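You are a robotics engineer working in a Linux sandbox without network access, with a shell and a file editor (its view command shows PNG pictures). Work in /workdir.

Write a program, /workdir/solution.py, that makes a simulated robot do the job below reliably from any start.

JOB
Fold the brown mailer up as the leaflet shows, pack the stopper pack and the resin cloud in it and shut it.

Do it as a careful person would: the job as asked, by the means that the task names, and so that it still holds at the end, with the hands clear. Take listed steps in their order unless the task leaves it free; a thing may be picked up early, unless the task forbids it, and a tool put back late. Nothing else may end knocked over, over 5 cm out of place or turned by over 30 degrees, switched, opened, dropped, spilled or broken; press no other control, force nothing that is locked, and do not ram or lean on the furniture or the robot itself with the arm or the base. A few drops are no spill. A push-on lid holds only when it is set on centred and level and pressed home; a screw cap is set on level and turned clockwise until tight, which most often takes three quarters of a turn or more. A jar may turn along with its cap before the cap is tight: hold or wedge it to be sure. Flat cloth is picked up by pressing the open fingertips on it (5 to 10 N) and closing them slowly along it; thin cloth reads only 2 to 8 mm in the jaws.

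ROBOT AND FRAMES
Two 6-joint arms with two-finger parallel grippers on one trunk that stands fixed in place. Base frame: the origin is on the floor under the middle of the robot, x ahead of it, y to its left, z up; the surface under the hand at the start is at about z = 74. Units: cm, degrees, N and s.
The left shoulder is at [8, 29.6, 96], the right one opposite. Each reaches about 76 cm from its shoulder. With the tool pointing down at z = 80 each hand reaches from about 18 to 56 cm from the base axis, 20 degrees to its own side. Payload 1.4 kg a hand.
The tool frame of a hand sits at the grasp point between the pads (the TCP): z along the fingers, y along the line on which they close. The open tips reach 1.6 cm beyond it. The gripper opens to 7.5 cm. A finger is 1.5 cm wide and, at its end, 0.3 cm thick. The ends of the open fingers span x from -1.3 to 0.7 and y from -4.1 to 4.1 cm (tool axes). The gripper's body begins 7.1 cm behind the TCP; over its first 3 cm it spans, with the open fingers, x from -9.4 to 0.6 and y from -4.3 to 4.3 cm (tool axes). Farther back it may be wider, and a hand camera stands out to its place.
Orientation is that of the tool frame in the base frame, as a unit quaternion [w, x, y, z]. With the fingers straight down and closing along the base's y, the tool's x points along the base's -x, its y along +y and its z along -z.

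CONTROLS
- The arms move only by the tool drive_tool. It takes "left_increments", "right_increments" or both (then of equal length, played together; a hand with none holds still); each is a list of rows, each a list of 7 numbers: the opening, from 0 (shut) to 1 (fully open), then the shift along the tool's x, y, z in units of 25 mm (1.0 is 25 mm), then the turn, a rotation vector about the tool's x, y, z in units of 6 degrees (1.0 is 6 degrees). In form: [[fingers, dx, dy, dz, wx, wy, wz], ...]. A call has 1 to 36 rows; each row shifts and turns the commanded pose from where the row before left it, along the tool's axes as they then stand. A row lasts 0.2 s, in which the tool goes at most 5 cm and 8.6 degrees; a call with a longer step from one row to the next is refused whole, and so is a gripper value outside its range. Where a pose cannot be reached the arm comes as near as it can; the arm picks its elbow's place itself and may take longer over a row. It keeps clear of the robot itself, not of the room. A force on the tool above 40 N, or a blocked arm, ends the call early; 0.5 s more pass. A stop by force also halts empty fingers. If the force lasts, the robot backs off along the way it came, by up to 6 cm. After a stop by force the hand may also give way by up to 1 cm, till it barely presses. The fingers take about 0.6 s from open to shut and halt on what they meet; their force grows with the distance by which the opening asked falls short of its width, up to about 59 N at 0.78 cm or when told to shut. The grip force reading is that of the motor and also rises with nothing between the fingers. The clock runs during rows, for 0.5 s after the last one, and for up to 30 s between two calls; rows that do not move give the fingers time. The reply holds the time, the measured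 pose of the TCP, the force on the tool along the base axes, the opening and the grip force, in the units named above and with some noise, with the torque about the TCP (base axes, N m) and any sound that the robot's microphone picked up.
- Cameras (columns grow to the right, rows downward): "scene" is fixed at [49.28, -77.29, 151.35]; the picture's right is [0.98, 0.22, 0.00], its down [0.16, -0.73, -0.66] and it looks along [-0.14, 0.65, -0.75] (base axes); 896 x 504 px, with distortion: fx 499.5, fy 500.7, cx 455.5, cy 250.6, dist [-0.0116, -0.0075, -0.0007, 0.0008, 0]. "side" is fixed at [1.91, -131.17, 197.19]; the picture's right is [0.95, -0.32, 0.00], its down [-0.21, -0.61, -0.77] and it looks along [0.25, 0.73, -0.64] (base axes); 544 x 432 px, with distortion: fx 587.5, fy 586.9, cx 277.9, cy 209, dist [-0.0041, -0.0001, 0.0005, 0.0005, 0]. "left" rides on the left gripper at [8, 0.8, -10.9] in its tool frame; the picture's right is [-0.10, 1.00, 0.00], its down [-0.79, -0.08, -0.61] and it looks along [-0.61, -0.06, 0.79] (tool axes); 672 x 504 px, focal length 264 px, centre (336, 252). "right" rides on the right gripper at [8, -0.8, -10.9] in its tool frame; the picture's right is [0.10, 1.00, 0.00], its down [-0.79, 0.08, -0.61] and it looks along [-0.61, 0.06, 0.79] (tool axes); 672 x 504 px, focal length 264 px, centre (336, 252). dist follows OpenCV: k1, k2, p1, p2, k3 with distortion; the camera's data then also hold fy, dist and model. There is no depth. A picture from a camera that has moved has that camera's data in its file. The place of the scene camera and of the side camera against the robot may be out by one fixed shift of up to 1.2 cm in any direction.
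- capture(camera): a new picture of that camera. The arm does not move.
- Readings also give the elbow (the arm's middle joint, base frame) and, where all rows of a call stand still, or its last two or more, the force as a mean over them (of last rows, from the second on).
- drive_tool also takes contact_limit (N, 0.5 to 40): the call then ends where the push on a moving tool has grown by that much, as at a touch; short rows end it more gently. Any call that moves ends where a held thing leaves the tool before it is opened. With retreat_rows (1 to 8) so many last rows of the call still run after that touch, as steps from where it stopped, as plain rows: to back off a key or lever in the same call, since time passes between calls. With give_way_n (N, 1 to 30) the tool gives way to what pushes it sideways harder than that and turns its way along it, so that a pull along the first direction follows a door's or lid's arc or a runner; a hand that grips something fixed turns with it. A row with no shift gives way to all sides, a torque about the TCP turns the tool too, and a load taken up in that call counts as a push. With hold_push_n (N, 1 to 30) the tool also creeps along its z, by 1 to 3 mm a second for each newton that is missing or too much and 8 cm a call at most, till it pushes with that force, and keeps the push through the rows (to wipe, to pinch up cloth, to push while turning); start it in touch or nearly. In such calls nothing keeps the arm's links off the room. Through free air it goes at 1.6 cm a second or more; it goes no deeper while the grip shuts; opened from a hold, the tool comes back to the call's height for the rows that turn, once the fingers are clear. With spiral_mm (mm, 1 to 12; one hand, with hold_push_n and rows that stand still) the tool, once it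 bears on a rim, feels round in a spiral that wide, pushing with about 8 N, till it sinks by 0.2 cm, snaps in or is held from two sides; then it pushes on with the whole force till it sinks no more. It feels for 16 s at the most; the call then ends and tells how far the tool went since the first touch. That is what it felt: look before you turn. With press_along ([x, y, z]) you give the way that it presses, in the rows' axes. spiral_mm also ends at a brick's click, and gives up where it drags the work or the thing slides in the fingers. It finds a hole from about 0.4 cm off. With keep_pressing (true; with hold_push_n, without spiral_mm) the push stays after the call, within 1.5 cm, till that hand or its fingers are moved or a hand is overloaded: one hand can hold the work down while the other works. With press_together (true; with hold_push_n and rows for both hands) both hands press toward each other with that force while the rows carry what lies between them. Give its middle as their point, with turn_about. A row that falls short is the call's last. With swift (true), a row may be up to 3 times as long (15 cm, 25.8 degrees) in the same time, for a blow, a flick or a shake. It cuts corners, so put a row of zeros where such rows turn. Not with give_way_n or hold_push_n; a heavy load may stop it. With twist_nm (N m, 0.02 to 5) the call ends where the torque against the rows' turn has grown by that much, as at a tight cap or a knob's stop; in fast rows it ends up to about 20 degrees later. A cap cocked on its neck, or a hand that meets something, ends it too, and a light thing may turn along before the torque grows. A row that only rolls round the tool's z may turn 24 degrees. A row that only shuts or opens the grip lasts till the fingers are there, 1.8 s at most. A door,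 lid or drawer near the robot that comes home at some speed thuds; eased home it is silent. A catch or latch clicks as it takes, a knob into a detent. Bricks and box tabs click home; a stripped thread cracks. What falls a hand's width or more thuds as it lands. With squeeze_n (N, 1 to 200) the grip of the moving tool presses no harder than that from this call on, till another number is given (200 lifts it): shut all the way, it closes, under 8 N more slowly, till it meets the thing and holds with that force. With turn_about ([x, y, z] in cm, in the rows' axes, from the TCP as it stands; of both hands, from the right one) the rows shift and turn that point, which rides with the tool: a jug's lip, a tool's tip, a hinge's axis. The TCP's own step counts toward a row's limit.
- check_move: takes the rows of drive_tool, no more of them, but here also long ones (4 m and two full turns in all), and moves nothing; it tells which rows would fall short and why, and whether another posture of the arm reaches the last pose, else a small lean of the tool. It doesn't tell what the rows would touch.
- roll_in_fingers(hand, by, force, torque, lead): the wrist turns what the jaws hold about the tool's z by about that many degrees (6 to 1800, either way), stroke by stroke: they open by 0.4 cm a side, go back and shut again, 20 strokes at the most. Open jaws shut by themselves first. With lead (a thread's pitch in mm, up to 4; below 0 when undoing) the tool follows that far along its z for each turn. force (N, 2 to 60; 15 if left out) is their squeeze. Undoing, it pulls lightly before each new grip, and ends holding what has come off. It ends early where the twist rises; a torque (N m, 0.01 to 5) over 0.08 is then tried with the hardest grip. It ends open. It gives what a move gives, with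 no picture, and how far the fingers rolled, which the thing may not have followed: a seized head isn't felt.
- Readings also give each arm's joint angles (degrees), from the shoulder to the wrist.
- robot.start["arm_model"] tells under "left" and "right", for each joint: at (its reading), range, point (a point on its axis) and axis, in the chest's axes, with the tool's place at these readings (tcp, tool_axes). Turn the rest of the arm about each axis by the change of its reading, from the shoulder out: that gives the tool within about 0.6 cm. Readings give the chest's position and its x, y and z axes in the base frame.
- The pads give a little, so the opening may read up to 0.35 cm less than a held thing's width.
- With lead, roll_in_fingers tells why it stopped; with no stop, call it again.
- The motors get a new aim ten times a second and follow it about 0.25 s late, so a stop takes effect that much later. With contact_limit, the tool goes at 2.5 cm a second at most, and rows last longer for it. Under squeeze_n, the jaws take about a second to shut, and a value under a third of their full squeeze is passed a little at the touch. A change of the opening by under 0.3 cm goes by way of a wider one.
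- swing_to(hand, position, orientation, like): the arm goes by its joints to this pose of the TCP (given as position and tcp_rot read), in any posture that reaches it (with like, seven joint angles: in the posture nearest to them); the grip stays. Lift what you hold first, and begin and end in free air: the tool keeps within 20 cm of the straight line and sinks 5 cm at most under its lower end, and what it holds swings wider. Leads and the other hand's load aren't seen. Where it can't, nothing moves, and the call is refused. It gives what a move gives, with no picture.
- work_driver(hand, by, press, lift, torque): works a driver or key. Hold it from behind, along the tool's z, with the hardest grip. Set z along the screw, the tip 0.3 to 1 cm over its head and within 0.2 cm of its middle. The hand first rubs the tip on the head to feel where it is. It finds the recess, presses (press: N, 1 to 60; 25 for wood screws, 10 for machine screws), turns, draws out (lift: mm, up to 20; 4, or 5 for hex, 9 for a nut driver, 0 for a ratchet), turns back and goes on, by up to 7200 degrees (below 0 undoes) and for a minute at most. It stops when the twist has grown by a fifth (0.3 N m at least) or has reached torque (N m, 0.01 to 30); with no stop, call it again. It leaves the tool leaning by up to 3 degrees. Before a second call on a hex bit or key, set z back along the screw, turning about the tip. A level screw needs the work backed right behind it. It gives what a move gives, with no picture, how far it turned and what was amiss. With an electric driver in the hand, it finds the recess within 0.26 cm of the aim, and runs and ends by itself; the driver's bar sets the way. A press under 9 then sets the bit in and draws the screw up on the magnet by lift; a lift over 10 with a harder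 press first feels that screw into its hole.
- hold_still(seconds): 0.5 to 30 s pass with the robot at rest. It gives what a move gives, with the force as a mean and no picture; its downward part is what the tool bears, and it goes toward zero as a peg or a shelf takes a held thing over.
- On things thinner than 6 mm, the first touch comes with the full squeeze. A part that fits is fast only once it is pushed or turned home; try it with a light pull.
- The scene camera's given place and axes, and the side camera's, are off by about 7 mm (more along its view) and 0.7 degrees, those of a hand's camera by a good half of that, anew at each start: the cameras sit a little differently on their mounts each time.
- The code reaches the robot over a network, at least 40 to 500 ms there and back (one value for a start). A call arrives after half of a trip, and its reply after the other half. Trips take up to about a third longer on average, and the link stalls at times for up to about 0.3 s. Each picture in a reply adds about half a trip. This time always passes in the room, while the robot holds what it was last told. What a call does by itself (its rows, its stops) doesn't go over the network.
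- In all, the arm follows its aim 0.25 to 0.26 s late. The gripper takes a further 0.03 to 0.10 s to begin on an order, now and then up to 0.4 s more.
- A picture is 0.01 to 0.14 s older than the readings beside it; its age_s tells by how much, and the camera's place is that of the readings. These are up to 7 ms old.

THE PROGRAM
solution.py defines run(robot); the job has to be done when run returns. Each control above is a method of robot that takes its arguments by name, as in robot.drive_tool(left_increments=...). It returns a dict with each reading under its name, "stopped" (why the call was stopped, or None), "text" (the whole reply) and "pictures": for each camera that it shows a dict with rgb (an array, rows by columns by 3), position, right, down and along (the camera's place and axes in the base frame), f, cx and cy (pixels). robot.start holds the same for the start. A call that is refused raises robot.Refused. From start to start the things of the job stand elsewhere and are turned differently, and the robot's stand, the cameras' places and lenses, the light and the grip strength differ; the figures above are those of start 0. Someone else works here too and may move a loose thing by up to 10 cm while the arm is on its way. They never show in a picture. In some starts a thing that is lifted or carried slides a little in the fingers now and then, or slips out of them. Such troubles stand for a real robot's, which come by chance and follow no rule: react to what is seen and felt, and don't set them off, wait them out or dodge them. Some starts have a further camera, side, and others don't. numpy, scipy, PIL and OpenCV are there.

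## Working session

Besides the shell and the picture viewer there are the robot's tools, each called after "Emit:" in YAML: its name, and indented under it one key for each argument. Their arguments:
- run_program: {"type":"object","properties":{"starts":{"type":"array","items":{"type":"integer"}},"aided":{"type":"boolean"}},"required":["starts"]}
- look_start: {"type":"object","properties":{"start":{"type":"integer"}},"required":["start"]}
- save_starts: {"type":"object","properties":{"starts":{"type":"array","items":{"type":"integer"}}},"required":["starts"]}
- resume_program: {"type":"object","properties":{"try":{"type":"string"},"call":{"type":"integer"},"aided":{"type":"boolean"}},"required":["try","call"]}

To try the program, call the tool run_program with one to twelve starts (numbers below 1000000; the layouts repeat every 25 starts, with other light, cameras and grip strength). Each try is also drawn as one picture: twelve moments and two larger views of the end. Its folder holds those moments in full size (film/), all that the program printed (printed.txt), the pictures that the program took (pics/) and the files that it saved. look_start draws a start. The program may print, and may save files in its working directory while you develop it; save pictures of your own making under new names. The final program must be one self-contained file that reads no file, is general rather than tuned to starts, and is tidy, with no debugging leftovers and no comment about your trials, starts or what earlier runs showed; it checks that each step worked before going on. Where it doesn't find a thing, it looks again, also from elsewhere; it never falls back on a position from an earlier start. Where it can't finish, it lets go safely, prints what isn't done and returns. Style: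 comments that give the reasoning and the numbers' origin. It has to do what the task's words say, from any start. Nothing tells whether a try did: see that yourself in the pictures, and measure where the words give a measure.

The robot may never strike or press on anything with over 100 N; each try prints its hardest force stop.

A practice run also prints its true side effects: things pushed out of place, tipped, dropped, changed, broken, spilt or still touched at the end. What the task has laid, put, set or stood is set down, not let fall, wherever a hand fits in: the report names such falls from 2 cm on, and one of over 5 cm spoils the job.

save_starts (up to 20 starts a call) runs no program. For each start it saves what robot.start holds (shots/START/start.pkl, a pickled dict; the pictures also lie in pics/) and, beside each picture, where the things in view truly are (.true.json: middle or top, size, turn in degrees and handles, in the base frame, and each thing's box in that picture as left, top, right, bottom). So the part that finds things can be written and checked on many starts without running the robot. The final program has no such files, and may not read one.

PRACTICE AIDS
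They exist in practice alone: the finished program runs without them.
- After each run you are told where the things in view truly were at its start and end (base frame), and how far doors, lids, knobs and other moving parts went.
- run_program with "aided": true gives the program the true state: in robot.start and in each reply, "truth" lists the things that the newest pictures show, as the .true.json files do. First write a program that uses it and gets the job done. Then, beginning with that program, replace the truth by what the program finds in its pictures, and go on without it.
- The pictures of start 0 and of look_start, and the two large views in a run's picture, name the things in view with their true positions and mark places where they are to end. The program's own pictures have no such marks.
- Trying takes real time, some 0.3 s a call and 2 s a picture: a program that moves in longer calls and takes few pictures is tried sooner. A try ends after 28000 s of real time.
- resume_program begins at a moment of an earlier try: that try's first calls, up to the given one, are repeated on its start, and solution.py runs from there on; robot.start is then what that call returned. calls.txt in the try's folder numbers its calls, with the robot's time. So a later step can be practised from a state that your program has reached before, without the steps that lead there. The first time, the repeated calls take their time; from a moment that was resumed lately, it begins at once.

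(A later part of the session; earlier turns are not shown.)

```bash
cd /workdir; cat src/k_fold.py src/l_run.py
```

```text
HOLDS = {front_grip: ("front", 4), front_bend: ("front", 4), lid_grip: ("back", 8)}  # the wall, the way in (cm)
# How a side may stand (outer wall, top, inner wall): latched, sprung back, or only partly raised.
SIDE_STATES = [(90, 80, 100), (50, 35, 65), (50, 20, 30), (48, 0, 0), (36, 0, 0), (24, 0, 0), (12, 0, 0), (0, 0, 0)]
# How the lid and its tuck flap may stand: shut, ajar with the flap inside, or sprung open.
LID_STATES = [(90, 95), (80, 102), (70, 106)] + [(lid, 62) for lid in range(0, 71, 10)]


class Folder:
    """The folds. A crease keeps about six tenths of what it is bent, more if held, so each is overbent."""

    def __init__(self, bench):
        self.bench, self.rig, self.est = bench, bench.rig, bench.est
        self.holder = None  # the hand that holds the box by a wall
        self.grip_at = None  # its waypoint for each angle of that wall
        self.pin = None  # the hand that pins a flat side to the table

    def go(self, hand, stops, step=1.5, turn=7, **options):
        self.rig.move({hand: [(s.pose(hand, self.est.box()), s.gap) for s in stops]}, step, turn, **options)
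        trace_stop(self, hand, stops[-1])  # DEBUG

    def come(self, hand, stop):
        self.bench.travel(hand, stop.pose(hand, self.est.box()), stop.gap)
        trace_stop(self, hand, stop)  # DEBUG

    def clamp(self, hand):
        self.rig.move({hand: (None, 0)}, squeeze_n=200)
        if not self.has_card(hand):
            raise Failed("the jaws missed the card")

    def has_card(self, hand):
        return 0.08 < self.rig.opening(hand) < 0.8

    def furthest(self, hand, stop_at, angles):
        """The largest of the angles whose waypoint the arm reaches. A joint's stop may come 4 degrees early."""
        def reached(angle):
            stop, box = stop_at(angle), self.est.box()
            poses = stop.pressing(0).pose(hand, box), self.est.read_pose(hand, stop.pose(hand, box))
            return all(joints_for(hand, T)[1] > 4 and self_clearance({hand: T}) > 0.3 for T in poses)

        return max(filter(reached, angles), default=angles[0])

    def fold(self, hand, lookout, likely, least, act, tries=4):
        """Work on a crease, the first of those whose likely angles are given, until it is seen to stay folded."""
        crease = next(iter(likely))
        for attempt in range(tries):
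            log("== fold", crease, attempt)  # DEBUG
            try:
                act()
            except Failed as why:
                log("   failed:", why)  # DEBUG
                self.recover(hand)
            self.come(hand, lookout)
            if self.bench.inspect(hand, 0.8, **likely)[crease] >= least - attempt:
                return
        raise Failed(f"the crease '{crease}' does not stay folded")

    def recover(self, hand):
        """After a mishap the working hand draws back, and a hand that holds the box sets it straight."""
        self.rig.back_off(hand)
        self.let_up()
        if self.holder == OTHER[hand]:
            self.go(self.holder, [self.grip_at()], 1, 4)
        else:
            self.holder = None
            self.bench.park(OTHER[hand])

    def hold_down(self, hand):
        self.come(hand, HOLD_DOWN.pressing(0).shifted(0, 0, 4))
        self.go(hand, [HOLD_DOWN.pressing(0).shifted(0, 0, 1.2)])
        self.pin = hand
        self.bench.bear_down({hand: HOLD_DOWN.pose(hand, self.est.box())}, HOLD_DOWN.press)

    def let_up(self):
        if self.pin:
            hand, self.pin = self.pin, None
            self.rig.move({hand: [pose(z * UP) @ self.rig.where(hand) for z in (0.5, 6)]}, 1.5)

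    def take_hold(self, hand, grip_at):
        """Grip a standing wall, by which the box is then held and moved."""
        if (self.holder, self.grip_at) == (hand, grip_at):
            return
        self.let_go()
        self.bench.park(OTHER[hand])
        wall, depth = HOLDS[grip_at]
        for tries_left in (2, 1, 0):
            self.come(hand, grip_at(self.est.angles()[wall]).backed(depth + 1).shifted(2, 0, 0).opened(4))
            angle = self.bench.inspect(hand, 0.8)[wall]
            # Gripped a little high, the box is afterwards pressed lightly on the table.
            self.go(hand, [grip_at(angle).shifted(0, 0, 0.4).backed(by).opened(3.5) for by in (depth, 0)], 1)
            try:
                self.clamp(hand)
                return self.stand_up(hand, grip_at, angle)
            except Failed:
                self.rig.back_off(hand)
                if not tries_left:
                    raise

    def stand_up(self, hand, grip_at, angle):
        self.go(hand, [grip_at(a) for a in np.linspace(angle, 90, 5)], 1)
        self.holder, self.grip_at = hand, grip_at
        self.est.assume(HOLDS[grip_at][0], 90, 2)

    def let_go(self):
        if self.holder:
            hand, self.holder = self.holder, None
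            wall, depth = HOLDS[self.grip_at]
            self.rig.move({hand: (None, 4.5)}, settle=1)
            self.go(hand, [self.grip_at(86).opened(4.5).backed(depth + 2)], 1.2)
            self.est.assume(wall, 84, 4)

    def carry(self, work):
        """Move the box by its front wall to where there is room for some work."""
        goal = self.bench.better_spot(work + [{self.holder: self.grip_at()}], 14)
        if goal is not None:
            self.bench.park(OTHER[self.holder])
            B = self.est.box()
            grip = inv(B) @ self.rig.aim(self.holder)
            self.rig.move({self.holder: [between(B, goal, s) @ grip for s in np.linspace(0, 1, 5)]}, 2, 5)
            self.est.assume_box(goal, 0.5, 3)

    def prise(self, hand):
        """Lift the front wall far enough off the table for a finger to get under it."""
        def act():
            self.bench.slide(prise_work(hand), 7)
            self.bench.park(OTHER[hand])
            path = Prise(max(self.est.angles()["front"], 0))
            self.come(hand, path.down.shifted(0, 0, 6))
            self.bench.inspect(hand, 0.3)
            self.go(hand, [path.down.shifted(0, 0, 1.2 + path.height)], 2.5)
            self.bench.inspect(hand, 0.3)
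            self.go(hand, [path.down.shifted(0, 0, 0.8)], 0.6)
            drop = self.bench.bear_down({hand: path.standing(0).pose(hand, self.est.box())}, 17)[hand]
            closing = [path.standing(s).shifted(0, 0, -drop) for s in (0.25, 0.5, 0.75, 1)]
            self.go(hand, [s for s in closing for _ in range(2)], settle=2, squeeze_n=25)
            by = self.furthest(hand, path.rocked, range(30, 56, 2))
            # Lifting the edge takes 4 N; a squeeze of 12 N holds it by friction without buckling the card.
            self.go(hand, [closing[-1].opened(path.rocked(0).gap)], settle=2, squeeze_n=12)
            self.go(hand, [path.rocked(a).shifted(0, 0, -drop) for a in np.linspace(0, by, 8)], 2, 8)
            self.rig.wait(5)
            rest = 0.56 * (by - 10)
            free = path.at(rest, path.closing).opened(path.gap)._replace(point=path.down.point)
            self.go(hand, [path.rocked(rest).pressing(15), *[free.pressing(15)] * 3,
                           free.shifted(0, 0, 0.35), free.shifted(3, 0, 1.8)], 0.6, 4)

        self.fold(hand, Prise.LOOKOUT, {"front": range(0, 41, 10)}, 16, act, 7)

    def scoop_front(self, hand):
        """Get the low front wall into the jaws and stand it up."""
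        self.bench.slide(scoop_work(hand), 2)
        self.hold_down(OTHER[hand])
        self.come(hand, Stop(vec(7, -11, 7), rx(25) @ inward(0, 20), 3))
        angle = self.bench.inspect(hand)["front"]
        under = front_scoop(angle, 3).shifted(0, -0.5, 0)
        self.go(hand, [under.backed(2.8), under], 1)
        self.go(hand, [front_scoop(angle, 1.4), front_scoop(50, 0.4)], 0.5)
        self.clamp(hand)
        self.let_up()
        self.bench.park(OTHER[hand])
        self.stand_up(hand, front_bend, 50)

    def raise_front(self):
        hand = self.bench.best_hand(prise_work, self.est.box())[0]

        def act():
            if self.est.angles()["front"] < 10:
                self.prise(hand)
            if self.est.angles()["front"] < 50:
                self.scoop_front(hand)
            self.take_hold(hand, front_bend)
            self.carry(front_work(hand))
            most = self.furthest(hand, front_bend, range(120, 141))
            log("most", hand, most)  # DEBUG
            # At 142 degrees the ears bear on the side panels; the wall is pressed against that stop.
            push = [front_push(most, most + s * (148 - most), 12 * s) for s in (0.3, 0.6, 1)]
            self.go(hand, [front_bend(a) for a in np.linspace(90, most, 10)] + push, 1, 5)
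            self.rig.wait(HOLD)
            self.go(hand, push[::-1] + [front_bend(a).opened(0.5) for a in np.linspace(most, 90, 6)], 1)
            self.let_go()

        self.fold(hand, WALL_LOOKOUT, {"front": range(0, 85, 12)}, 82, act)

    def take_back(self, hand):
        """Get the back wall's ear into the jaws, and return that wall's angle."""
        angle, other = self.est.angles()["back"], OTHER[hand]
        self.take_hold(other, front_grip)
        self.carry(back_work(hand))
        lowering = [tipping(hand, s) for s in np.linspace(np.interp(angle, (0, 40), (1, 0)), 0, 5)]
        grip = lowering[0][hand] if angle < 45 else back_grip(angle)
        self.come(hand, grip.opened(6).backed(5.5))
        self.bench.inspect(hand)
        self.go(other, [stops[other] for stops in lowering[::-1]], 1, 3, settle=2)
        self.go(hand, [grip.opened(6).backed(by).shifted(0, 0, -0.2 * by) for by in (4.5, 0)], 0.8)
        self.clamp(hand)
        if angle < 45:
            self.rig.move({h: [stops[h].pose(h, self.est.box()) for stops in lowering] for h in HANDS}, 0.6, 3)
        trace_stop(self, hand, back_grip(45))  # DEBUG
        return max(angle, 45)

    def raise_back(self):
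        hand = self.bench.best_hand(back_work, self.est.box())[0]

        def act():
            self.go(hand, [back_grip(a) for a in np.linspace(self.take_back(hand), 90, 6)], 1, 5)
            self.est.assume("back", 90, 5)
            self.let_go()
            self.bench.park(OTHER[hand])
            most = self.furthest(hand, back_grip, range(120, 143))
            log("most", hand, most)  # DEBUG
            self.go(hand, [back_grip(a) for a in np.linspace(90, most, 6)], 1, 5)
            self.rig.wait(HOLD)
            self.go(hand, [back_grip(a, 0.5) for a in np.linspace(most, 84, 6)] + [back_grip(84, 3), back_grip(84, 3).backed(5)], 1)

        self.fold(hand, STAND_OFF, {"back": range(0, 81, 10)}, 76, act)

    def stand_by(self, hand, grip_at, stops):
        """The other hand holds the box where this one has room, and this one looks at it."""
        self.take_hold(OTHER[hand], grip_at)
        self.carry(together(hand, stops + [STAND_OFF], grip_at()))
        self.come(hand, STAND_OFF)
        self.bench.inspect(hand, 0.8)

    def fold_ear(self, hand, wall):
        crease = wall + "_ear" + LETTER[hand]
        most, least = (160, 83) if wall == "front" else (163, 72)

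        def act():
            start = ear_push(wall, self.est.angles()[crease] - 28)
            self.go(hand, [start.shifted(4.5, 0, 2), start], 3)
            self.go(hand, [ear_push(wall, a) for a in np.linspace(self.est.angles()[crease] - 28, most, 13)], 0.7)
            self.rig.wait(4)
            self.go(hand, [ear_push(wall, a) for a in np.linspace(most, 65, 5)] + [ear_push(wall, 65).backed(5)], 1.2)

        self.fold(hand, EAR_LOOKOUT, {crease: range(0, 97, 12)}, least, act)

    def roll_side(self, hand):
        """Raise a side wall, roll it over the ears and press its tab home."""
        rig = self.rig
        names = [part + LETTER[hand] for part in ("outer", "top", "inner")]

        def scoop():
            # The holder tips the box by 7 degrees, so that the fingertips get under the far end.
            grip = rig.aim(self.holder)
            pivot = self.est.box() @ pose((-8.84 * SIDE[hand], 0, 0))
            self.go(hand, [SIDE_SCOOP[0].shifted(-2, -1, 5), SIDE_SCOOP[0]], 3)
            rig.move({self.holder: pivot @ pose(R=ry(-7 * SIDE[hand])) @ inv(pivot) @ grip}, 1, 3)
            try:
                self.go(hand, SIDE_SCOOP[1:] + [side_stroke(12, 45, 0)], 0.7)
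            finally:
                rig.move({self.holder: grip}, 0.5, 3)

        def act():
            outer, top, inner = (self.est.angles()[name] for name in names)
            total = outer + top + inner
            if total < 12:
                scoop()
            elif top + inner < 45:
                gap = np.interp(total, (55, 90), (0, FULL_GAP))
                touch = side_stroke(90, 45, gap)._replace(p=on("innerR", 19.8, -1, -1, outerR=outer, topR=top, innerR=inner))
                self.go(hand, [touch.shifted(5, 0, 5), touch.shifted(5, 0, 0), touch], 2)
            else:
                # A side that has sprung back is gathered in: the outer finger stands it up again.
                wide = Stop(vec(9.2, -1, 3.3), SIDE_ROLL[90].R, FULL_GAP, finger(-1, FULL_GAP))
                self.go(hand, [wide.shifted(7.5, 0, 4), wide.shifted(6, 0, 0)], 2)
                self.go(hand, [wide], 0.8)
                total = 135
            self.go(hand, [stop for angle, stop in SIDE_ROLL.items() if angle > 1.2 * total], 0.8)
            self.go(hand, [side_pinch(1.6, 0, 1.3)], 0.3)
            self.go(hand, [side_pinch(1.3, -3)], 0.5, settle=4, squeeze_n=22)
            for z in (0.8, 0.3, -0.1):
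                if "click" not in rig.reply["text"]:
                    self.go(hand, [side_pinch(z, -5)], 0.3)
            self.go(hand, [side_pinch(1.6), side_pinch(2.2, 0, 3), side_pinch(6, 0, 5), side_pinch(12, 0, FULL_GAP)],
                    squeeze_n=200)

        self.fold(hand, STAND_OFF, dict(zip(names, zip(*SIDE_STATES))), 84, act)
        for name, angle in zip(names, SIDE_STATES[0]):
            self.est.assume(name, angle, 0.5)

    def fold_wing(self, hand):
        """Pinched flat against the lid, a wing comes back to just square."""
        crease = "wing" + LETTER[hand]

        def act():
            angle, back = self.est.angles()[crease], self.est.angles()["back"]
            if angle < 40:
                astride = wing_grip(angle, back)._replace(gap=4.5, point=TIP)
                self.go(hand, [astride.backed(6), astride], 2)
                self.clamp(hand)
                self.go(hand, [wing_grip(a) for a in np.linspace(angle, 135, 15)], 0.7, 6)
                self.go(hand, [wing_grip(a) for a in (110, 85)] + [wing_grip(85).backed(5)], 1.2)
            self.go(hand, [wing_pinch(15, 0, 4), wing_pinch(15, 3.2, 6)], 3)
            self.go(hand, [wing_pinch(10, 3.2, 6), wing_pinch(7, 2.5, 6), wing_pinch(5, 2.8, 5)], 0.9)
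            self.go(hand, [wing_pinch(4.2, 3.8, 3.3), wing_pinch(4.4, 5.0, 0.6)], 0.5, settle=1)
            self.go(hand, [wing_pinch(5, 3, 5), wing_pinch(8, 2.3, 6), wing_pinch(14, 2.3, 6)], 1.2)

        self.fold(hand, LID_LOOKOUT, {crease: range(0, 97, 13)}, 78, act)

    def fold_tuck(self, hand):
        def act():
            angles = self.est.angles()
            tuck, back = angles["tuck"], angles["back"] + 0.65 * angles["lid"]
            astride = tuck_grip(tuck, back)._replace(gap=6, point=TIP)
            self.go(hand, [astride.shifted(8, 0, 5), astride.shifted(0, 0, 4.5), astride], 2)
            self.clamp(hand)
            self.go(hand, [tuck_grip(a, press=9) for a in np.linspace(tuck, 80, 9)], 1, 5)
            # The wrist turns no further; the upper finger pushes on alone, and the lid gives way a little.
            self.go(hand, [tuck_grip(80 + 42 * s, 89 - 3 * s, min(5 * s, 3), 6) for s in np.linspace(0.1, 1, 6)], 0.5, 5)
            self.rig.wait(3)
            self.go(hand, [tuck_grip(a, 86, 3) for a in (110, 90, 70, 45)] + [tuck_grip(45, 86, 3).backed(6)], 1.2)

        self.fold(hand, LID_LOOKOUT, {"tuck": range(0, 73, 12)}, 44, act)

    def shut(self, hand):
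        """Only the tuck flap's spring against the front wall holds the lid, so it is bent no further than needed."""
        def act():
            back, lid, tuck = (self.est.angles()[name] for name in ("back", "lid", "tuck"))
            if lid < 62 or tuck < 80:
                over = lid_fork(lid, tuck, back, 5, 0).shifted(0, 0, 3.5 + lid / 12)
                self.go(hand, [over.shifted(8, 0, 3), over], 2)
                # The rear finger closes in only once it is below the corner.
                self.go(hand, [lid_fork(lid, *state) for state in (
                    (tuck, back, 5, 0), (85, back, 3, 2), (105, back, 2, 3), (120, back, 1.2), (120, 90))], 0.6, 5)
                # At 120 degrees the flap's end passes 1.4 cm inside the front wall.
                self.go(hand, [lid_fork(a, 120) for a in np.linspace(lid, 70, 8)], 0.7, 5)
                self.go(hand, [lid_press(75, 22)], 0.7, 5)
            else:
                self.go(hand, [lid_press(lid, press=0).shifted(0, 0, z) for z in (6, 1)], 2)
            self.go(hand, [lid_press(88), lid_press(92, press=7)], 0.7, 5)
            self.rig.wait(HOLD)
            self.go(hand, [lid_press(90, press=0).shifted(0, 0, z) for z in (1, 11)], 1)

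        self.fold(hand, LID_LOOKOUT, dict(zip(("lid", "tuck"), zip(*LID_STATES))), 87, act)


def steps(bench):
    """The job in the leaflet's order; each step is named before it is done."""
    folder, packer = Folder(bench), Packer(bench)
    G.folder, G.packer = folder, packer  # DEBUG

    def ears(hand, grip_at):
        folder.stand_by(hand, grip_at, EAR_WORK)
        folder.fold_ear(hand, "back")
        folder.fold_ear(hand, "front")

    def side(hand, grip_at):
        folder.stand_by(hand, grip_at, SIDE_WORK)
        folder.roll_side(hand)

    def wings():
        for hand in HANDS:
            folder.stand_by(hand, front_grip, WING_WORK)
            folder.fold_wing(hand)

    def lid():
        hand = bench.best_hand(lid_work, bench.est.box())[0]
        folder.carry(lid_work(hand))
        folder.let_go()
        bench.park(OTHER[hand])
        folder.come(hand, LID_LOOKOUT)
        bench.inspect(hand)
        folder.fold_tuck(hand)
        folder.shut(hand)

    def pack():
        folder.let_go()
        bench.park()
        for name in ITEMS:
            packer.pack(name)

    return [("survey", bench.survey),
            ("clear", packer.clear_away),
            ("front", folder.raise_front),
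            ("back", folder.raise_back),
            ("earsR", lambda: ears("right", front_grip)),
            ("earsL", lambda: ears("left", front_grip)),
            ("sideL", lambda: side("left", lid_grip)),
            ("sideR", lambda: side("right", front_grip)),
            ("pack", pack),
            ("wings", wings),
            ("lid", lid),
            ("end", bench.park)]
```

```bash
cd /workdir; cat src/f_rig.py src/i_bench.py src/e_state.py
```

```text
class Failed(Exception):
    """A step could not be done."""


FULL_GAP = 7.5


def facing(z, x):
    """Tool orientation with the fingers along z and the camera's side toward x."""
    z = unit(z)
    x = unit(np.asarray(x, float) - z * np.dot(x, z))
    return np.array([x, np.cross(z, x), z]).T


def lean(azimuth, tilt):
    """The direction that is tilted from straight down toward an azimuth."""
    return vec(sind(tilt) * cosd(azimuth), sind(tilt) * sind(azimuth), -cosd(tilt))


def tip_at(p, R, point=TIP):
    """Tool pose that puts a point of the tool (by default the middle of the tips) at p."""
    return pose(np.asarray(p, float) - R @ np.asarray(point, float), R)


class Rig:
    """The robot with its errors taken out: poses given to it and got from it are true ones."""

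    def __init__(self, robot):
        self.robot = robot
        self.reply = robot.start
        self.est = Estimate()
        self.command = {h: tool_pose(self.reply, h) for h in HANDS}
        self.gap = {h: min(self.reply[h + "_finger_gap"], FULL_GAP) for h in HANDS}
        self.shifts = {h: [] for h in HANDS}
        self.tints = {}
        self.adrift = set()  # hands whose command the robot has reset to a pose not known exactly

    def where(self, hand):
        return self.est.true_pose(hand, tool_pose(self.reply, hand))

    def aim(self, hand):
        return self.est.true_pose(hand, self.command[hand])

    def opening(self, hand):
        return self.reply[hand + "_finger_gap"]

    def force(self, hand):
        return np.array(self.reply[hand + "_force"], float)

    def move(self, paths, step=2.5, turn=7.0, settle=0, **options):
        """Lead hands through waypoints, each a pose or (pose, gap), step cm a row at most.

        The n-th waypoints of both hands are reached together."""
        paths = {h: p if isinstance(p, list) else [p] for h, p in paths.items()}
        rows = {h: [(self.command[h], self.gap[h])] for h in paths}
        for i in range(max(map(len, paths.values()))):
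            legs, n = {}, 1
            for h, path in paths.items():
                A, a = B, b = rows[h][-1]
                if i < len(path):
                    B, b = path[i] if isinstance(path[i], tuple) else (path[i], None)
                    B = A if B is None else within_reach(h, self.est.read_pose(h, B), 1)
                    b = a if b is None else b
                legs[h] = (A, a, B, b)
                d = pose_change(A, B)
                n = max(n, np.linalg.norm(d[:3]) / step, np.linalg.norm(d[3:]) / turn, abs(b - a) / (2 * step))
            n = int(np.ceil(n - 1e-6))
            for h, (A, a, B, b) in legs.items():
                rows[h] += [(between(A, B, k / n), a + (b - a) * k / n) for k in range(1, n + 1)]
        rows = {h: r[1:] + r[-1:] * settle for h, r in rows.items()}
        trace_plan(self, rows)  # DEBUG
        done, total = 0, len(next(iter(rows.values())))
        while done < total:
            calls = {}
            for h in rows:
                calls[h + "_increments"] = []
                for T, gap in rows[h][done:done + 36]:
                    D = inv(self.command[h]) @ T
                    shift, turn = D[:3, 3], rotvec(D[:3, :3])
                    # After a stop the first step can be longer than a row may be.
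                    share = 1 / max(1, np.linalg.norm(shift) / 4.9, np.linalg.norm(turn) / 8.5)
                    self.command[h], self.gap[h] = between(self.command[h], T, share), gap
                    row = (np.clip(gap / FULL_GAP, 0, 1), *share * shift / 2.5, *share * turn / 6)
                    calls[h + "_increments"].append([float(v) for v in row])
            self.reply = self.robot.drive_tool(**calls, **options)
            trace_move(self, rows)  # DEBUG
            text = self.reply["text"]
            if not self.reply["stopped"] and "out of reach" not in text:
                done += 36
                continue
            # The robot then takes up its command from where the hand has got to.
            last = re.search(r"row (\d+)", text)
            done = min(done + (int(last[1]) if last else 36), total)
            for h in rows:
                self.command[h], self.gap[h] = rows[h][done - 1]
            for h in HANDS:
                if self.reply["stopped"] or h + " hand" in text:
                    self.command[h] = tool_pose(self.reply, h)
                    self.adrift.add(h)
            # Card that gives way between the fingers is taken for a lost load; that is no reason to stop.
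            if "left the tool" not in text:
                raise Failed("a move ended early: " + str(self.reply["stopped"] or "out of reach"))

    def back_off(self, hand):
        """Stop pushing, let go, and draw the fingers out the way they point."""
        T = self.where(hand)
        out = T @ pose(-5 * UP)
        try:
            self.move({hand: [T, (None, max(self.opening(hand) + 1, 3)), pose(UP) @ out, pose(6 * UP) @ out]},
                      1.5, squeeze_n=200)
        except Failed:
            pass  # as far as it goes will do

    def regain(self, hand):
        """In free air a hand rests within 3 mm of its command, which is thus known again."""
        if hand in self.adrift:
            self.adrift.remove(hand)
            meant, self.command[hand] = self.aim(hand), tool_pose(self.reply, hand)
            self.move({hand: meant})

    def wait(self, seconds):
        for part in np.diff(np.linspace(0, seconds, int(np.ceil(seconds / 30)) + 1)):
            self.reply = self.robot.hold_still(seconds=float(part))

    def picture(self, camera):
        """A new picture, which keeps its camera's name and the robot's readings."""
        pic = Picture(camera, self.robot.capture(camera=camera)["pictures"][camera], self.reply)
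        if camera in HANDS and self.opening(camera) > 7 and len(self.shifts[camera]) < 7:
            shift = mount_shift(pic, camera, self.opening(camera))
            if shift is not None:
                self.shifts[camera].append(shift)
                self.est.mount[camera] = pose(np.median(self.shifts[camera], 0)) @ CAMERA_MOUNT[camera]
        return pic

    def view(self, pic):
        """A picture with its camera's best known pose, and blanked out where the arms were."""
        pieces = [(block(*zip(*PLATE)), 1.0)]
        ball = np.vstack([np.eye(3), -np.eye(3), block((-1, 1), (-1, 1), (-1, 1)) / 3 ** 0.5]) * 1.1
        for h in HANDS:
            T = self.est.true_pose(h, tool_pose(pic.readings, h))
            margin = 0.1 if h == pic.camera else 0.4
            pieces += [(apply(T, P), margin) for P in gripper_pieces(pic.readings[h + "_finger_gap"])]
            links = [(ARM_BASE[h] - 5 * UP, ARM_BASE[h], 4.5)] + arm_capsules(h, T)[:3 if h == pic.camera else None]
            pieces += [(np.vstack([a + r * ball, b + r * ball]), 0.3) for a, b, r in links]
            if h == pic.camera:
                pic.T = T @ self.est.mount[h]
        if pic.camera not in HANDS:
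            pic.T = nudged(pic.read, self.est.x[self.est.at[pic.camera]])
        return View(pic, self.tints[pic.camera], pieces)

    def look(self, camera, **options):
        return self.est.see(self.view(self.picture(camera)), **options)


DOWN = facing(-UP, (-1, 0, 0))
PARK = {h: pose((24, -28 * SIDE[h], 97), ry(-10) @ DOWN) for h in HANDS}
SPOTS = block(range(34, 54, 2), range(-16, 28, 2), range(-150, -29, 5))  # where the mailer may be worked on
AMPLE = 18  # degrees of room in the joints beyond which more is no better


class Spot(NamedTuple):
    """A pose for the mailer, the margin of some work there, that less the cost of the way, and the margin now."""

    pose: np.ndarray
    margin: float
    merit: float
    present: float


class Bench:
    """Knows where things are on the table and where the arms have room to work."""

    def __init__(self, rig):
        self.rig, self.est = rig, rig.est
        self.table = None
        self.items = {}

    def park(self, *hands):
        for hand in hands or HANDS:
            if np.abs(pose_change(self.rig.where(hand), PARK[hand])).max() > 4:
                self.travel(hand, PARK[hand])

    def leeway(self, hand, T, gap, things):
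        """How near an arm comes to the table, to points on it, to anything tall and to the robot itself."""
        pieces, local = gripper_pieces(gap), apply(inv(T), things)
        pts, radii = spheres(arm_capsules(hand, T)[2:])
        return min(*(np.linalg.norm(local - np.clip(local, P.min(0), P.max(0)), axis=1).min() for P in pieces),
                   apply(T, np.vstack(pieces))[:, 2].min() - TABLE_Z,
                   (np.min([np.linalg.norm(pts[:, None] - things, axis=2).min(1), pts[:, 2] - TABLE_Z,
                            self.table.to_tall[self.table.index(pts)] + 1], 0) - radii).min(),
                   self_clearance({hand: T, OTHER[hand]: self.rig.where(OTHER[hand])}))

    def route(self, hand, goal, gap):
        """A way through free air: straight in the joints, with the ends backed out and raised as needed."""
        def exits(T):
            raised = [pose(z * UP) @ T @ pose(-back * UP) for back, z in ((4, 2), (0, 7), (5, 12), (3, 22))]
            return [joints_for(hand, P)[0] for P in [T] + [within_reach(hand, P, 6) for P in raised]]

        things = np.vstack([apply(self.est.box(), surface_points(self.est.angles())), self.item_points()])
        starts, ends, best = exits(self.rig.aim(hand)), exits(goal), (np.inf, None)
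        for i, k in sorted(np.ndindex(len(starts), len(ends)), key=sum):
            corners, path, cost = [starts[0], starts[i], ends[k], ends[0]], [], 0.3 * (i + k)
            for leg, (a, b) in enumerate(zip(corners, corners[1:])):
                # About 3 cm apart: a degree moves the tips by 0.8 cm in the first joints, 0.1 in the last.
                n = int(np.ceil(np.abs((b - a) * (0.8, 0.8, 0.7, 0.4, 0.3, 0.2)).max() / 3))
                for s in np.linspace(0, 1, n + 1)[1:]:
                    if cost < best[0]:
                        path.append((arm_chain(hand, a + s * (b - a))[0], np.interp(leg + s, (1, 2), (self.rig.gap[hand], gap))))
                        cost += max(0, 2.5 - self.leeway(hand, *path[-1], things)) ** 3
            best = min(best, (cost, path), key=lambda option: option[0])
        if best[0] > 12: log("   route", hand, round(best[0]), len(best[1]))  # DEBUG
        return best[1] + [(goal, gap)]

    def travel(self, hand, goal, gap=FULL_GAP):
        """Take an empty hand to a pose in free air, or as near as it reaches."""
        goals = (within_reach(hand, pose(z * UP) @ goal, 4) for z in (0, 1.5, 3, 5, 8))
        goal = first_good(goals, lambda T: self_clearance({hand: T}), 1)[0]
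        try:
            self.rig.move({hand: self.route(hand, goal, gap)}, 4.5, 8.4, squeeze_n=200)
        except Failed:
            self.rig.back_off(hand)
            self.rig.move({hand: self.route(hand, goal, gap)}, 3, 8.4, squeeze_n=200)
        self.rig.regain(hand)

    def look_around(self, height=107):
        """Pictures from all cameras, the hands looking ahead, outward and down in turn."""
        pictures = []
        for x, y, z, turn, tilt in ((31, 19, height, -8, 28), (26, 24, 98, 45, 15), (24, 28, 97, 0, 10)):
            self.rig.move({h: (pose((x, -y * s, z), rz(-turn * s) @ ry(-tilt) @ DOWN), FULL_GAP)
                           for h, s in SIDE.items()}, 4, 8)
            pictures += [self.rig.picture(camera) for camera in ("scene", *HANDS)]
        return pictures

    def survey(self):
        """Find the blank, learn the arms' and cameras' errors from it, then find the items and map the table."""
        rig = self.rig
        rig.move({h: (PARK[h], FULL_GAP) for h in HANDS}, 4, 8)
        pictures = [Picture("scene", rig.robot.start["pictures"]["scene"], rig.robot.start)]
        for height in (107, 101, 96):
            pictures += self.look_around(height)
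            rig.tints = {c: table_tint([p for p in pictures if p.camera == c]) for c in ("scene", *HANDS)}
            views = [rig.view(p) for p in pictures]
            everywhere = block(range(22, 66, 4), range(-30, 52, 4), range(-180, 180, 15))
            self.est.assume_box(search_mailer(views, {}, everywhere), 2, 4)
            if any([self.est.see(rig.view(p)) for p in pictures[-3:-2] + pictures[-8:-6]]):
                break
        else:
            raise Failed("the mailer was not found")
        for hand in HANDS:
            pictures += self.calibrate(hand)
        views = [rig.view(p) for p in pictures]
        for name in ITEMS:
            self.find_item(name, views)
        self.table = Table(views, np.vstack([apply(self.est.box(), surface_points({})), self.item_points()]))
        trace_survey(self, pictures)  # DEBUG

    def calibrate(self, hand):
        """Look at the blank from close by with the wrist turned every way."""
        s, pictures = SIDE[hand], []
        for offset, tilt, sway, roll in (((0, 6, 14), 25, 0, 0), ((-6, 10, 8), 10, 15, 70), ((6, 4, 8), 35, -20, -60),
                                         ((0, 12, 8), 15, -10, -30), ((0, 0, 7), 40, 10, 30)):
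            p = self.est.box()[:3, 3] + vec(*offset) * (1, -s, 1)
            way = rz(atan2d(*(p - ARM_BASE[hand])[1::-1]))
            for nearer in range(0, 21, 2):
                T = tip_at(p - 0.7 * nearer * way[:, 0], way @ ry(-tilt - nearer) @ rx(s * sway) @ rz(s * roll) @ DOWN)
                if self.room({hand: T, OTHER[hand]: PARK[OTHER[hand]]}) > 10:
                    self.rig.move({hand: T}, 4, 8)
                    pictures.append(self.rig.picture(hand))
                    if not self.est.see(self.rig.view(pictures[-1])):
                        self.relocate(hand)
                    break
        self.rig.move({hand: PARK[hand]}, 4, 8)
        return pictures

    def find_item(self, name, views=None):
        """Take the item's place from the views that agree best; look round again while none shows it."""
        for height in (107, 101, 96, None):
            found = [f for f in (spot_item(view, name) for view in views or []) if f]
            if found:
                middle = np.median([T[:3, 3] for T, _ in found], 0)
                self.items[name] = min(found, key=lambda f: np.linalg.norm(f[0][:3, 3] - middle) + 5 * f[1])[0]
                return
            if height:
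                self.park()
                views = [self.rig.view(p) for p in self.look_around(height)]
        raise Failed(f"the {name} was not found")

    def item_points(self, but=None):
        outline = block((-3.7, -1.2, 1.2, 3.7), (-2, 0, 2), (1.8,))
        return np.vstack([vec(0, 0, 0)] + [apply(T, outline) for name, T in self.items.items() if name != but])

    def relocate(self, camera, tries=None):
        """Find the mailer anew, up to 12 cm from where it was."""
        rig, B = self.rig, self.est.box()
        pictures = {c: rig.picture(c) for c in ("scene", *HANDS)}
        near = block(range(-12, 13, 3), range(-12, 13, 3), range(-45, 46, 15)) + (B[0, 3], B[1, 3], yaw_of(B))
        self.est.assume_box(search_mailer([rig.view(p) for p in pictures.values()], self.est.angles(), near), 1.5, 6)
        for name, angle in self.est.angles().items():
            self.est.loosen(name, 0.07 * abs(angle))
        tell("relocate")  # DEBUG
        if not any([self.est.see(rig.view(pictures[c]), tries=tries) for c in ("scene", camera)]):
            raise Failed("the mailer does not look as expected")

    def inspect(self, camera, moved=0.4, **creases):
        """Measure the mailer's place, and the given creases starting from each of their likely angles."""
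        self.est.loosen("box", (moved, moved, 0, 0, 0, 4 * moved))
        for name, angle in self.est.angles().items():
            # A raised wall stays wherever it is left, within some 8 degrees.
            self.est.loosen(name, 0.4 + 0.035 * abs(angle) * (name in ("front", "back", "lid")))
        for name, angles in creases.items():
            self.est.assume(name, angles[0], 6)
        tries = [dict(zip(creases, angles)) for angles in zip(*creases.values())]
        G.ask = creases  # DEBUG
        if not self.rig.look(camera, tries=tries):
            self.relocate(camera, tries)
        trace_state(self, creases)  # DEBUG
        return self.est.angles()

    def room(self, poses, enough=-np.inf):
        """The least margin of some poses: degrees in the joints, or four times the cm to anything."""
        least = min(joints_for(h, T)[1] for h, T in poses.items())
        if least > enough:
            least = min(least, 4 * self_clearance(poses))
        if least > enough and self.table:
            pts, radii = spheres([c for h, T in poses.items() for c in arm_capsules(h, T)[3:] + hand_capsules(T)])
            least = min(least, 4 * (self.table.to_tall[self.table.index(pts)] - radii).min() + 4)
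        return least

    def best_spot(self, work, B):
        """Where to move the mailer from pose B for some work."""
        table = self.table
        spots = np.vstack([(B[0, 3], B[1, 3], yaw_of(B)), SPOTS])
        way = spots - spots[0]
        way[:, 2] = wrap(way[:, 2])
        cost = 0.2 * np.linalg.norm(way[:, :2], axis=1) + 0.05 * np.abs(way[:, 2])
        # The floor's middle, and whatever is pressed on, has to be well on the table.
        pressed = [s.p for stops in work for s in stops.values() if s.press] + [(0, 0, 0)]
        limit = np.min([np.full(len(spots), AMPLE), 3 * table.depth(spots) - 9, 4 * table.depth(placed(spots, pressed)).min(1),
                        *(4 * self.elbow_room(spots[0] + s * way) + 9 * (1 - s) for s in (0.4, 0.7, 1))], 0)
        merits = np.full(len(spots), -np.inf)
        for i in [0, *np.argsort(cost - limit)]:
            enough, least = merits.max() + cost[i], limit[i]
            for stops in work:
                if least > enough:
                    least = min(least, self.room({h: s.pose(h, flat_pose(*spots[i])) for h, s in stops.items()}, enough))
            merits[i] = least - cost[i] if least > enough else merits[i]
        best = merits.argmax()
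        log("spot", spots[0].round(), "->", spots[best].round(), round(merits[best] + cost[best]), round(merits[0]))  # DEBUG
        return Spot(flat_pose(*spots[best]), merits[best] + cost[best], merits[best], merits[0])

    def better_spot(self, work, enough):
        """The best spot for some work, or None if the mailer may as well stay."""
        spot = self.best_spot(work, self.est.box())
        return spot.pose if spot.present < min(enough, spot.margin - 3) else None

    def best_hand(self, work_of, B):
        """The hand that has more room for some work, and the mailer's pose for it."""
        spots = {hand: self.best_spot(work_of(hand), B) for hand in HANDS}
        hand = max(HANDS, key=lambda h: spots[h].merit)
        return hand, spots[hand].pose

    def elbow_room(self, spots):
        """How far the mailer would be from other things at each spot."""
        own, table = surface_points(self.est.angles()), self.table
        taken = np.zeros(table.SHAPE, bool)
        taken[table.index(self.item_points())] = True
        return np.minimum(table.to_any + 1, signed_distance(taken) - 0.5)[table.index(placed(spots, own))].min(1)

    def fingertip(self, hand, p, press=0, drag=(0, 0, 0)):
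        """A pose, as upright as the reach allows, with the shut tips at p (base frame).

        drag is the way in which they pull what they press on; its friction and the joints' come to 0.8."""
        way = atan2d(*(p - ARM_BASE[hand])[1::-1])
        poses = (tip_at(p, rz(way) @ rx(sway) @ ry(-tilt) @ DOWN, CORNER) for sway in (0, -22, 22) for tilt in range(10, 57, 3))
        T = first_good(poses, lambda T: self.room({hand: T}, 0), 14)[0]
        return pushing(hand, T, press * (0.8 * np.asarray(drag) - UP), CORNER)

    def bear_down(self, poses, force):
        """Go to poses meant to press with a force, and on until it is felt. Returns each hand's further drop."""
        drop = dict.fromkeys(poses, 0.0)
        for _ in range(5):
            self.rig.move({h: pose(-drop[h] * UP) @ T for h, T in poses.items()}, 0.35)
            # The reading is good to some 4 N, and the arm gives about 1 cm under 20 N.
            lack = {h: force - self.rig.force(h)[2] for h in poses}
            off = [h for h in poses if not -8 < lack[h] < 3]
            if not off:
                break
            for h in off:
                drop[h] += np.clip(lack[h] / 22, -0.4, 0.35)
        return drop

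    def drag(self, tracks, press):
        """Press fingertips on something and pull it along their tracks (lists of points)."""
        rig = self.rig
        rig.move({h: (self.fingertip(h, track[0] + UP), 0) for h, track in tracks.items()})
        drop = self.bear_down({h: self.fingertip(h, track[0], press) for h, track in tracks.items()}, press)
        rig.move({h: [self.fingertip(h, b - drop[h] * UP, press, (b - a) / max(np.linalg.norm(b - a), 0.2))
                      for a, b in zip(track, track[1:])] for h, track in tracks.items()}, 1.2, settle=2)
        for _ in range(3):
            # The soft arms have to lead the tips by up to 3 cm before these follow.
            miss = {h: (track[-1] - apply(rig.where(h), CORNER)) * (1, 1, 0) for h, track in tracks.items()}
            if max(map(np.linalg.norm, miss.values())) > 0.6:
                rig.move({h: pose(np.clip(miss[h], -1, 1)) @ rig.aim(h) for h in tracks}, 0.6, settle=1)
        rig.move({h: [self.fingertip(h, apply(rig.where(h), CORNER) + z * UP) for z in (0, 2, 9)] for h in tracks}, 1.5)

    def handholds(self, stations):
        """Two points of the flat blank, well apart, where the fingertips have most room all along its way."""
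        rows = (-8 if self.est.angles()["front"] < 8 else -3.5, 8, 15)
        points = np.vstack([block((-16, -10, -5, 5, 10, 16), (0,), (0.2,)), block((-5, 5), rows, (0.2,))])
        points = [p for p in points if min(self.table.depth(apply(B, p)) for B in stations) > 2]
        options = {h: [(p, [self.fingertip(h, apply(B, p)) for B in stations]) for p in points] for h in HANDS}

        def merit(pair):
            (p, lefts), (q, rights) = pair
            room = min(self.room({"left": L, "right": R}) for L, R in zip(lefts, rights))
            crossed = max(0, *(R[1, 3] - L[1, 3] for L, R in zip(lefts, rights)))
            return min(room, 14) + min(np.linalg.norm(p - q), 17) - crossed - 2 * sum(T[2, 2] for T in lefts + rights)

        best = max(((left, right) for left in options["left"] for right in options["right"]), key=merit)
        return {hand: p for hand, (p, _) in zip(HANDS, best)}

    def slide(self, work, enough):
        """Shift and turn the flat blank with two fingertips until some work has a margin that is enough."""
        for stroke in range(9):
            goal = self.better_spot(work, enough - stroke / 2)
            if goal is None:
                return
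            B = self.est.box()
            share = 1 / max(np.ceil(abs(wrap(yaw_of(goal) - yaw_of(B))) / 50), 1)
            stations = [between(B, goal, s) for s in np.linspace(0, share, 7)]
            holds = self.handholds(stations[::3])
            log("slide", *holds.values())  # DEBUG
            self.park("right")
            for hand in HANDS:
                self.travel(hand, self.fingertip(hand, apply(B, holds[hand]) + 9 * UP), 0)
            self.inspect("right")
            if np.linalg.norm(self.est.box()[:3, 3] - B[:3, 3]) < 1:
                self.drag({h: [apply(T, p) for T in stations] for h, p in holds.items()}, 10)
                self.est.assume_box(stations[-1], 1.2, 6)
                self.inspect("left")


TABLE_Z = 74.0
# Spread of an arm's errors: joint zeros (degrees), then the hand's and the base's seat (cm, degrees).
ARM_SPREAD = vec(1.3, 1.3, 1.3, 2.0, 2.0, 2.0, 0.15, 0.15, 0.15, 0.5, 0.5, 0.5, 0.25, 0.25, 0.4, 0.4, 0.4, 0.3)
ARM_PLAY = vec(0.12, 0.12, 0.1, 0.3, 0.3, 0.3)  # what is left from pose to pose (backlash)
FIXED_CAMERA_SPREAD = vec(1.2, 1.2, 1.2, 0.8, 0.8, 0.8)


class Estimate:
    """One Kalman filter over the arms' and cameras' errors and the mailer's pose and creases."""

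    def __init__(self):
        spreads = {"left": ARM_SPREAD, "right": ARM_SPREAD, "scene": FIXED_CAMERA_SPREAD,
                   "side": FIXED_CAMERA_SPREAD, "play": ARM_PLAY, "box": vec(2, 2, 0.01, 0.02, 0.02, 4)}
        spreads.update({name: vec(0.1) for name in CREASES})
        self.at, n = {}, 0
        for name, spread in spreads.items():
            self.at[name] = slice(n, n + len(spread))
            n += len(spread)
        self.x = np.zeros(n)
        self.P = np.diag(np.concatenate(list(spreads.values())) ** 2)
        self.mount = dict(CAMERA_MOUNT)

    def assume(self, name, value, spread):
        """Forget what was known of one part and start it afresh."""
        s = self.at[name]
        self.x[s] = value
        self.P[s, :] = self.P[:, s] = 0
        self.P[s, s] = np.diag(np.atleast_1d(spread) ** 2.0)

    def assume_box(self, T, cm, deg):
        self.assume("box", (T[0, 3], T[1, 3], 0, 0, 0, atan2d(T[1, 0], T[0, 0])), (cm, cm, 0.01, 0.02, 0.02, deg))

    def loosen(self, name, spread):
        """Allow for one part having moved."""
        s = self.at[name]
        self.P[s, s] += np.diag(np.atleast_1d(spread) ** 2.0)

    def box(self, x=None):
        b = (self.x if x is None else x)[self.at["box"]]
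        return pose(b[:3] + TABLE_Z * UP, rz(b[5]) @ from_rotvec((b[3], b[4], 0)))

    def angles(self):
        return {name: self.x[self.at[name]][0] for name in CREASES}

    def spread(self, name):
        return np.sqrt(np.diag(self.P)[self.at[name]])

    @staticmethod
    def error_model(hand, T):
        """How each of an arm's errors moves the tool at a read pose."""
        _, points, axes = arm_chain(hand, joints_for(hand, T)[0])
        p, R, O = T[:3, 3], T[:3, :3], np.zeros((3, 3))
        joints = np.hstack([np.radians(np.cross(axes, p - points)), axes]).T
        lever = np.radians(np.cross(np.eye(3), p - ARM_BASE[hand])).T
        return np.hstack([joints, np.block([[R, O], [O, R]]), np.block([[np.eye(3), lever], [O, np.eye(3)]])])

    def true_pose(self, hand, read):
        return nudged(read, self.error_model(hand, read) @ self.x[self.at[hand]])

    def read_pose(self, hand, true):
        """The reading at which the tool truly stands at a pose."""
        read = true
        for _ in range(2):
            read = nudged(true, -self.error_model(hand, read) @ self.x[self.at[hand]])
        return read

    def see(self, view, tries=None):
        """Learn from a view; False if too little of it matches.

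        tries lists guesses at the angles of some creases; the one that fits best is taken."""
        name, read = view.pic.camera, view.pic.read
        self.assume("play", 0, ARM_PLAY)
        model = self.error_model(name, read) if name in HANDS else None

        def camera(x):
            if model is None:
                return inv(self.box(x)) @ nudged(read, x[self.at[name]])
            return inv(self.box(x)) @ nudged(read, model @ x[self.at[name]] + x[self.at["play"]]) @ self.mount[name]

        n = len(self.x)
        now = camera(self.x)
        G = np.zeros((6 + len(CREASES), n))
        G[6:, n - len(CREASES):] = np.eye(len(CREASES))
        for part in (name, "play", "box"):
            for i in range(n)[self.at[part]]:
                G[:6, i] = pose_change(now, camera(self.x + 1e-3 * np.eye(n)[i])) / 1e-3
        S = G @ self.P @ G.T + 1e-8 * np.eye(len(G))
        # Search as far along the edges' normals as the present doubt about the pose calls for.
        doubt = np.sqrt(np.diag(S))
        far = view.pic.f[0] * (doubt[:3].max() / np.linalg.norm(now[:3, 3]) + np.radians(doubt[3:6].max()))
        far = max(far, view.pic.f[0] * np.radians(doubt[6:].max()) * 8 / np.linalg.norm(now[:3, 3]))
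        reaches = [r for r in (40, 25, 14) if r < 2.5 * far and (model is not None or r < 20)] + [8, 5, 4, 4]
        fits = [(fit_edges(view, now, {**self.angles(), **guess}, S, reaches), guess) for guess in tries or [{}]]
        (_, y, after, matches), guess = max(fits, key=lambda pair: pair[0].merit)
        for crease, angle in guess.items():
            self.x[self.at[crease]] = angle
        trace_fit(self, name, view, now, y, np.sum(matches > 0.2), len(matches))  # DEBUG
        if np.sum(matches > 0.2) < max(25, 0.55 * len(matches)):
            return False
        K = self.P @ G.T @ np.linalg.inv(S)
        step = K @ y
        # A second pass makes up for the curvature of large corrections.
        step = step + K[:, :6] @ (y[:6] - pose_change(now, camera(self.x + step)))
        self.x = self.x + step
        self.P = self.P - K @ (S - after) @ K.T
        self.P = (self.P + self.P.T) / 2
        return True
```

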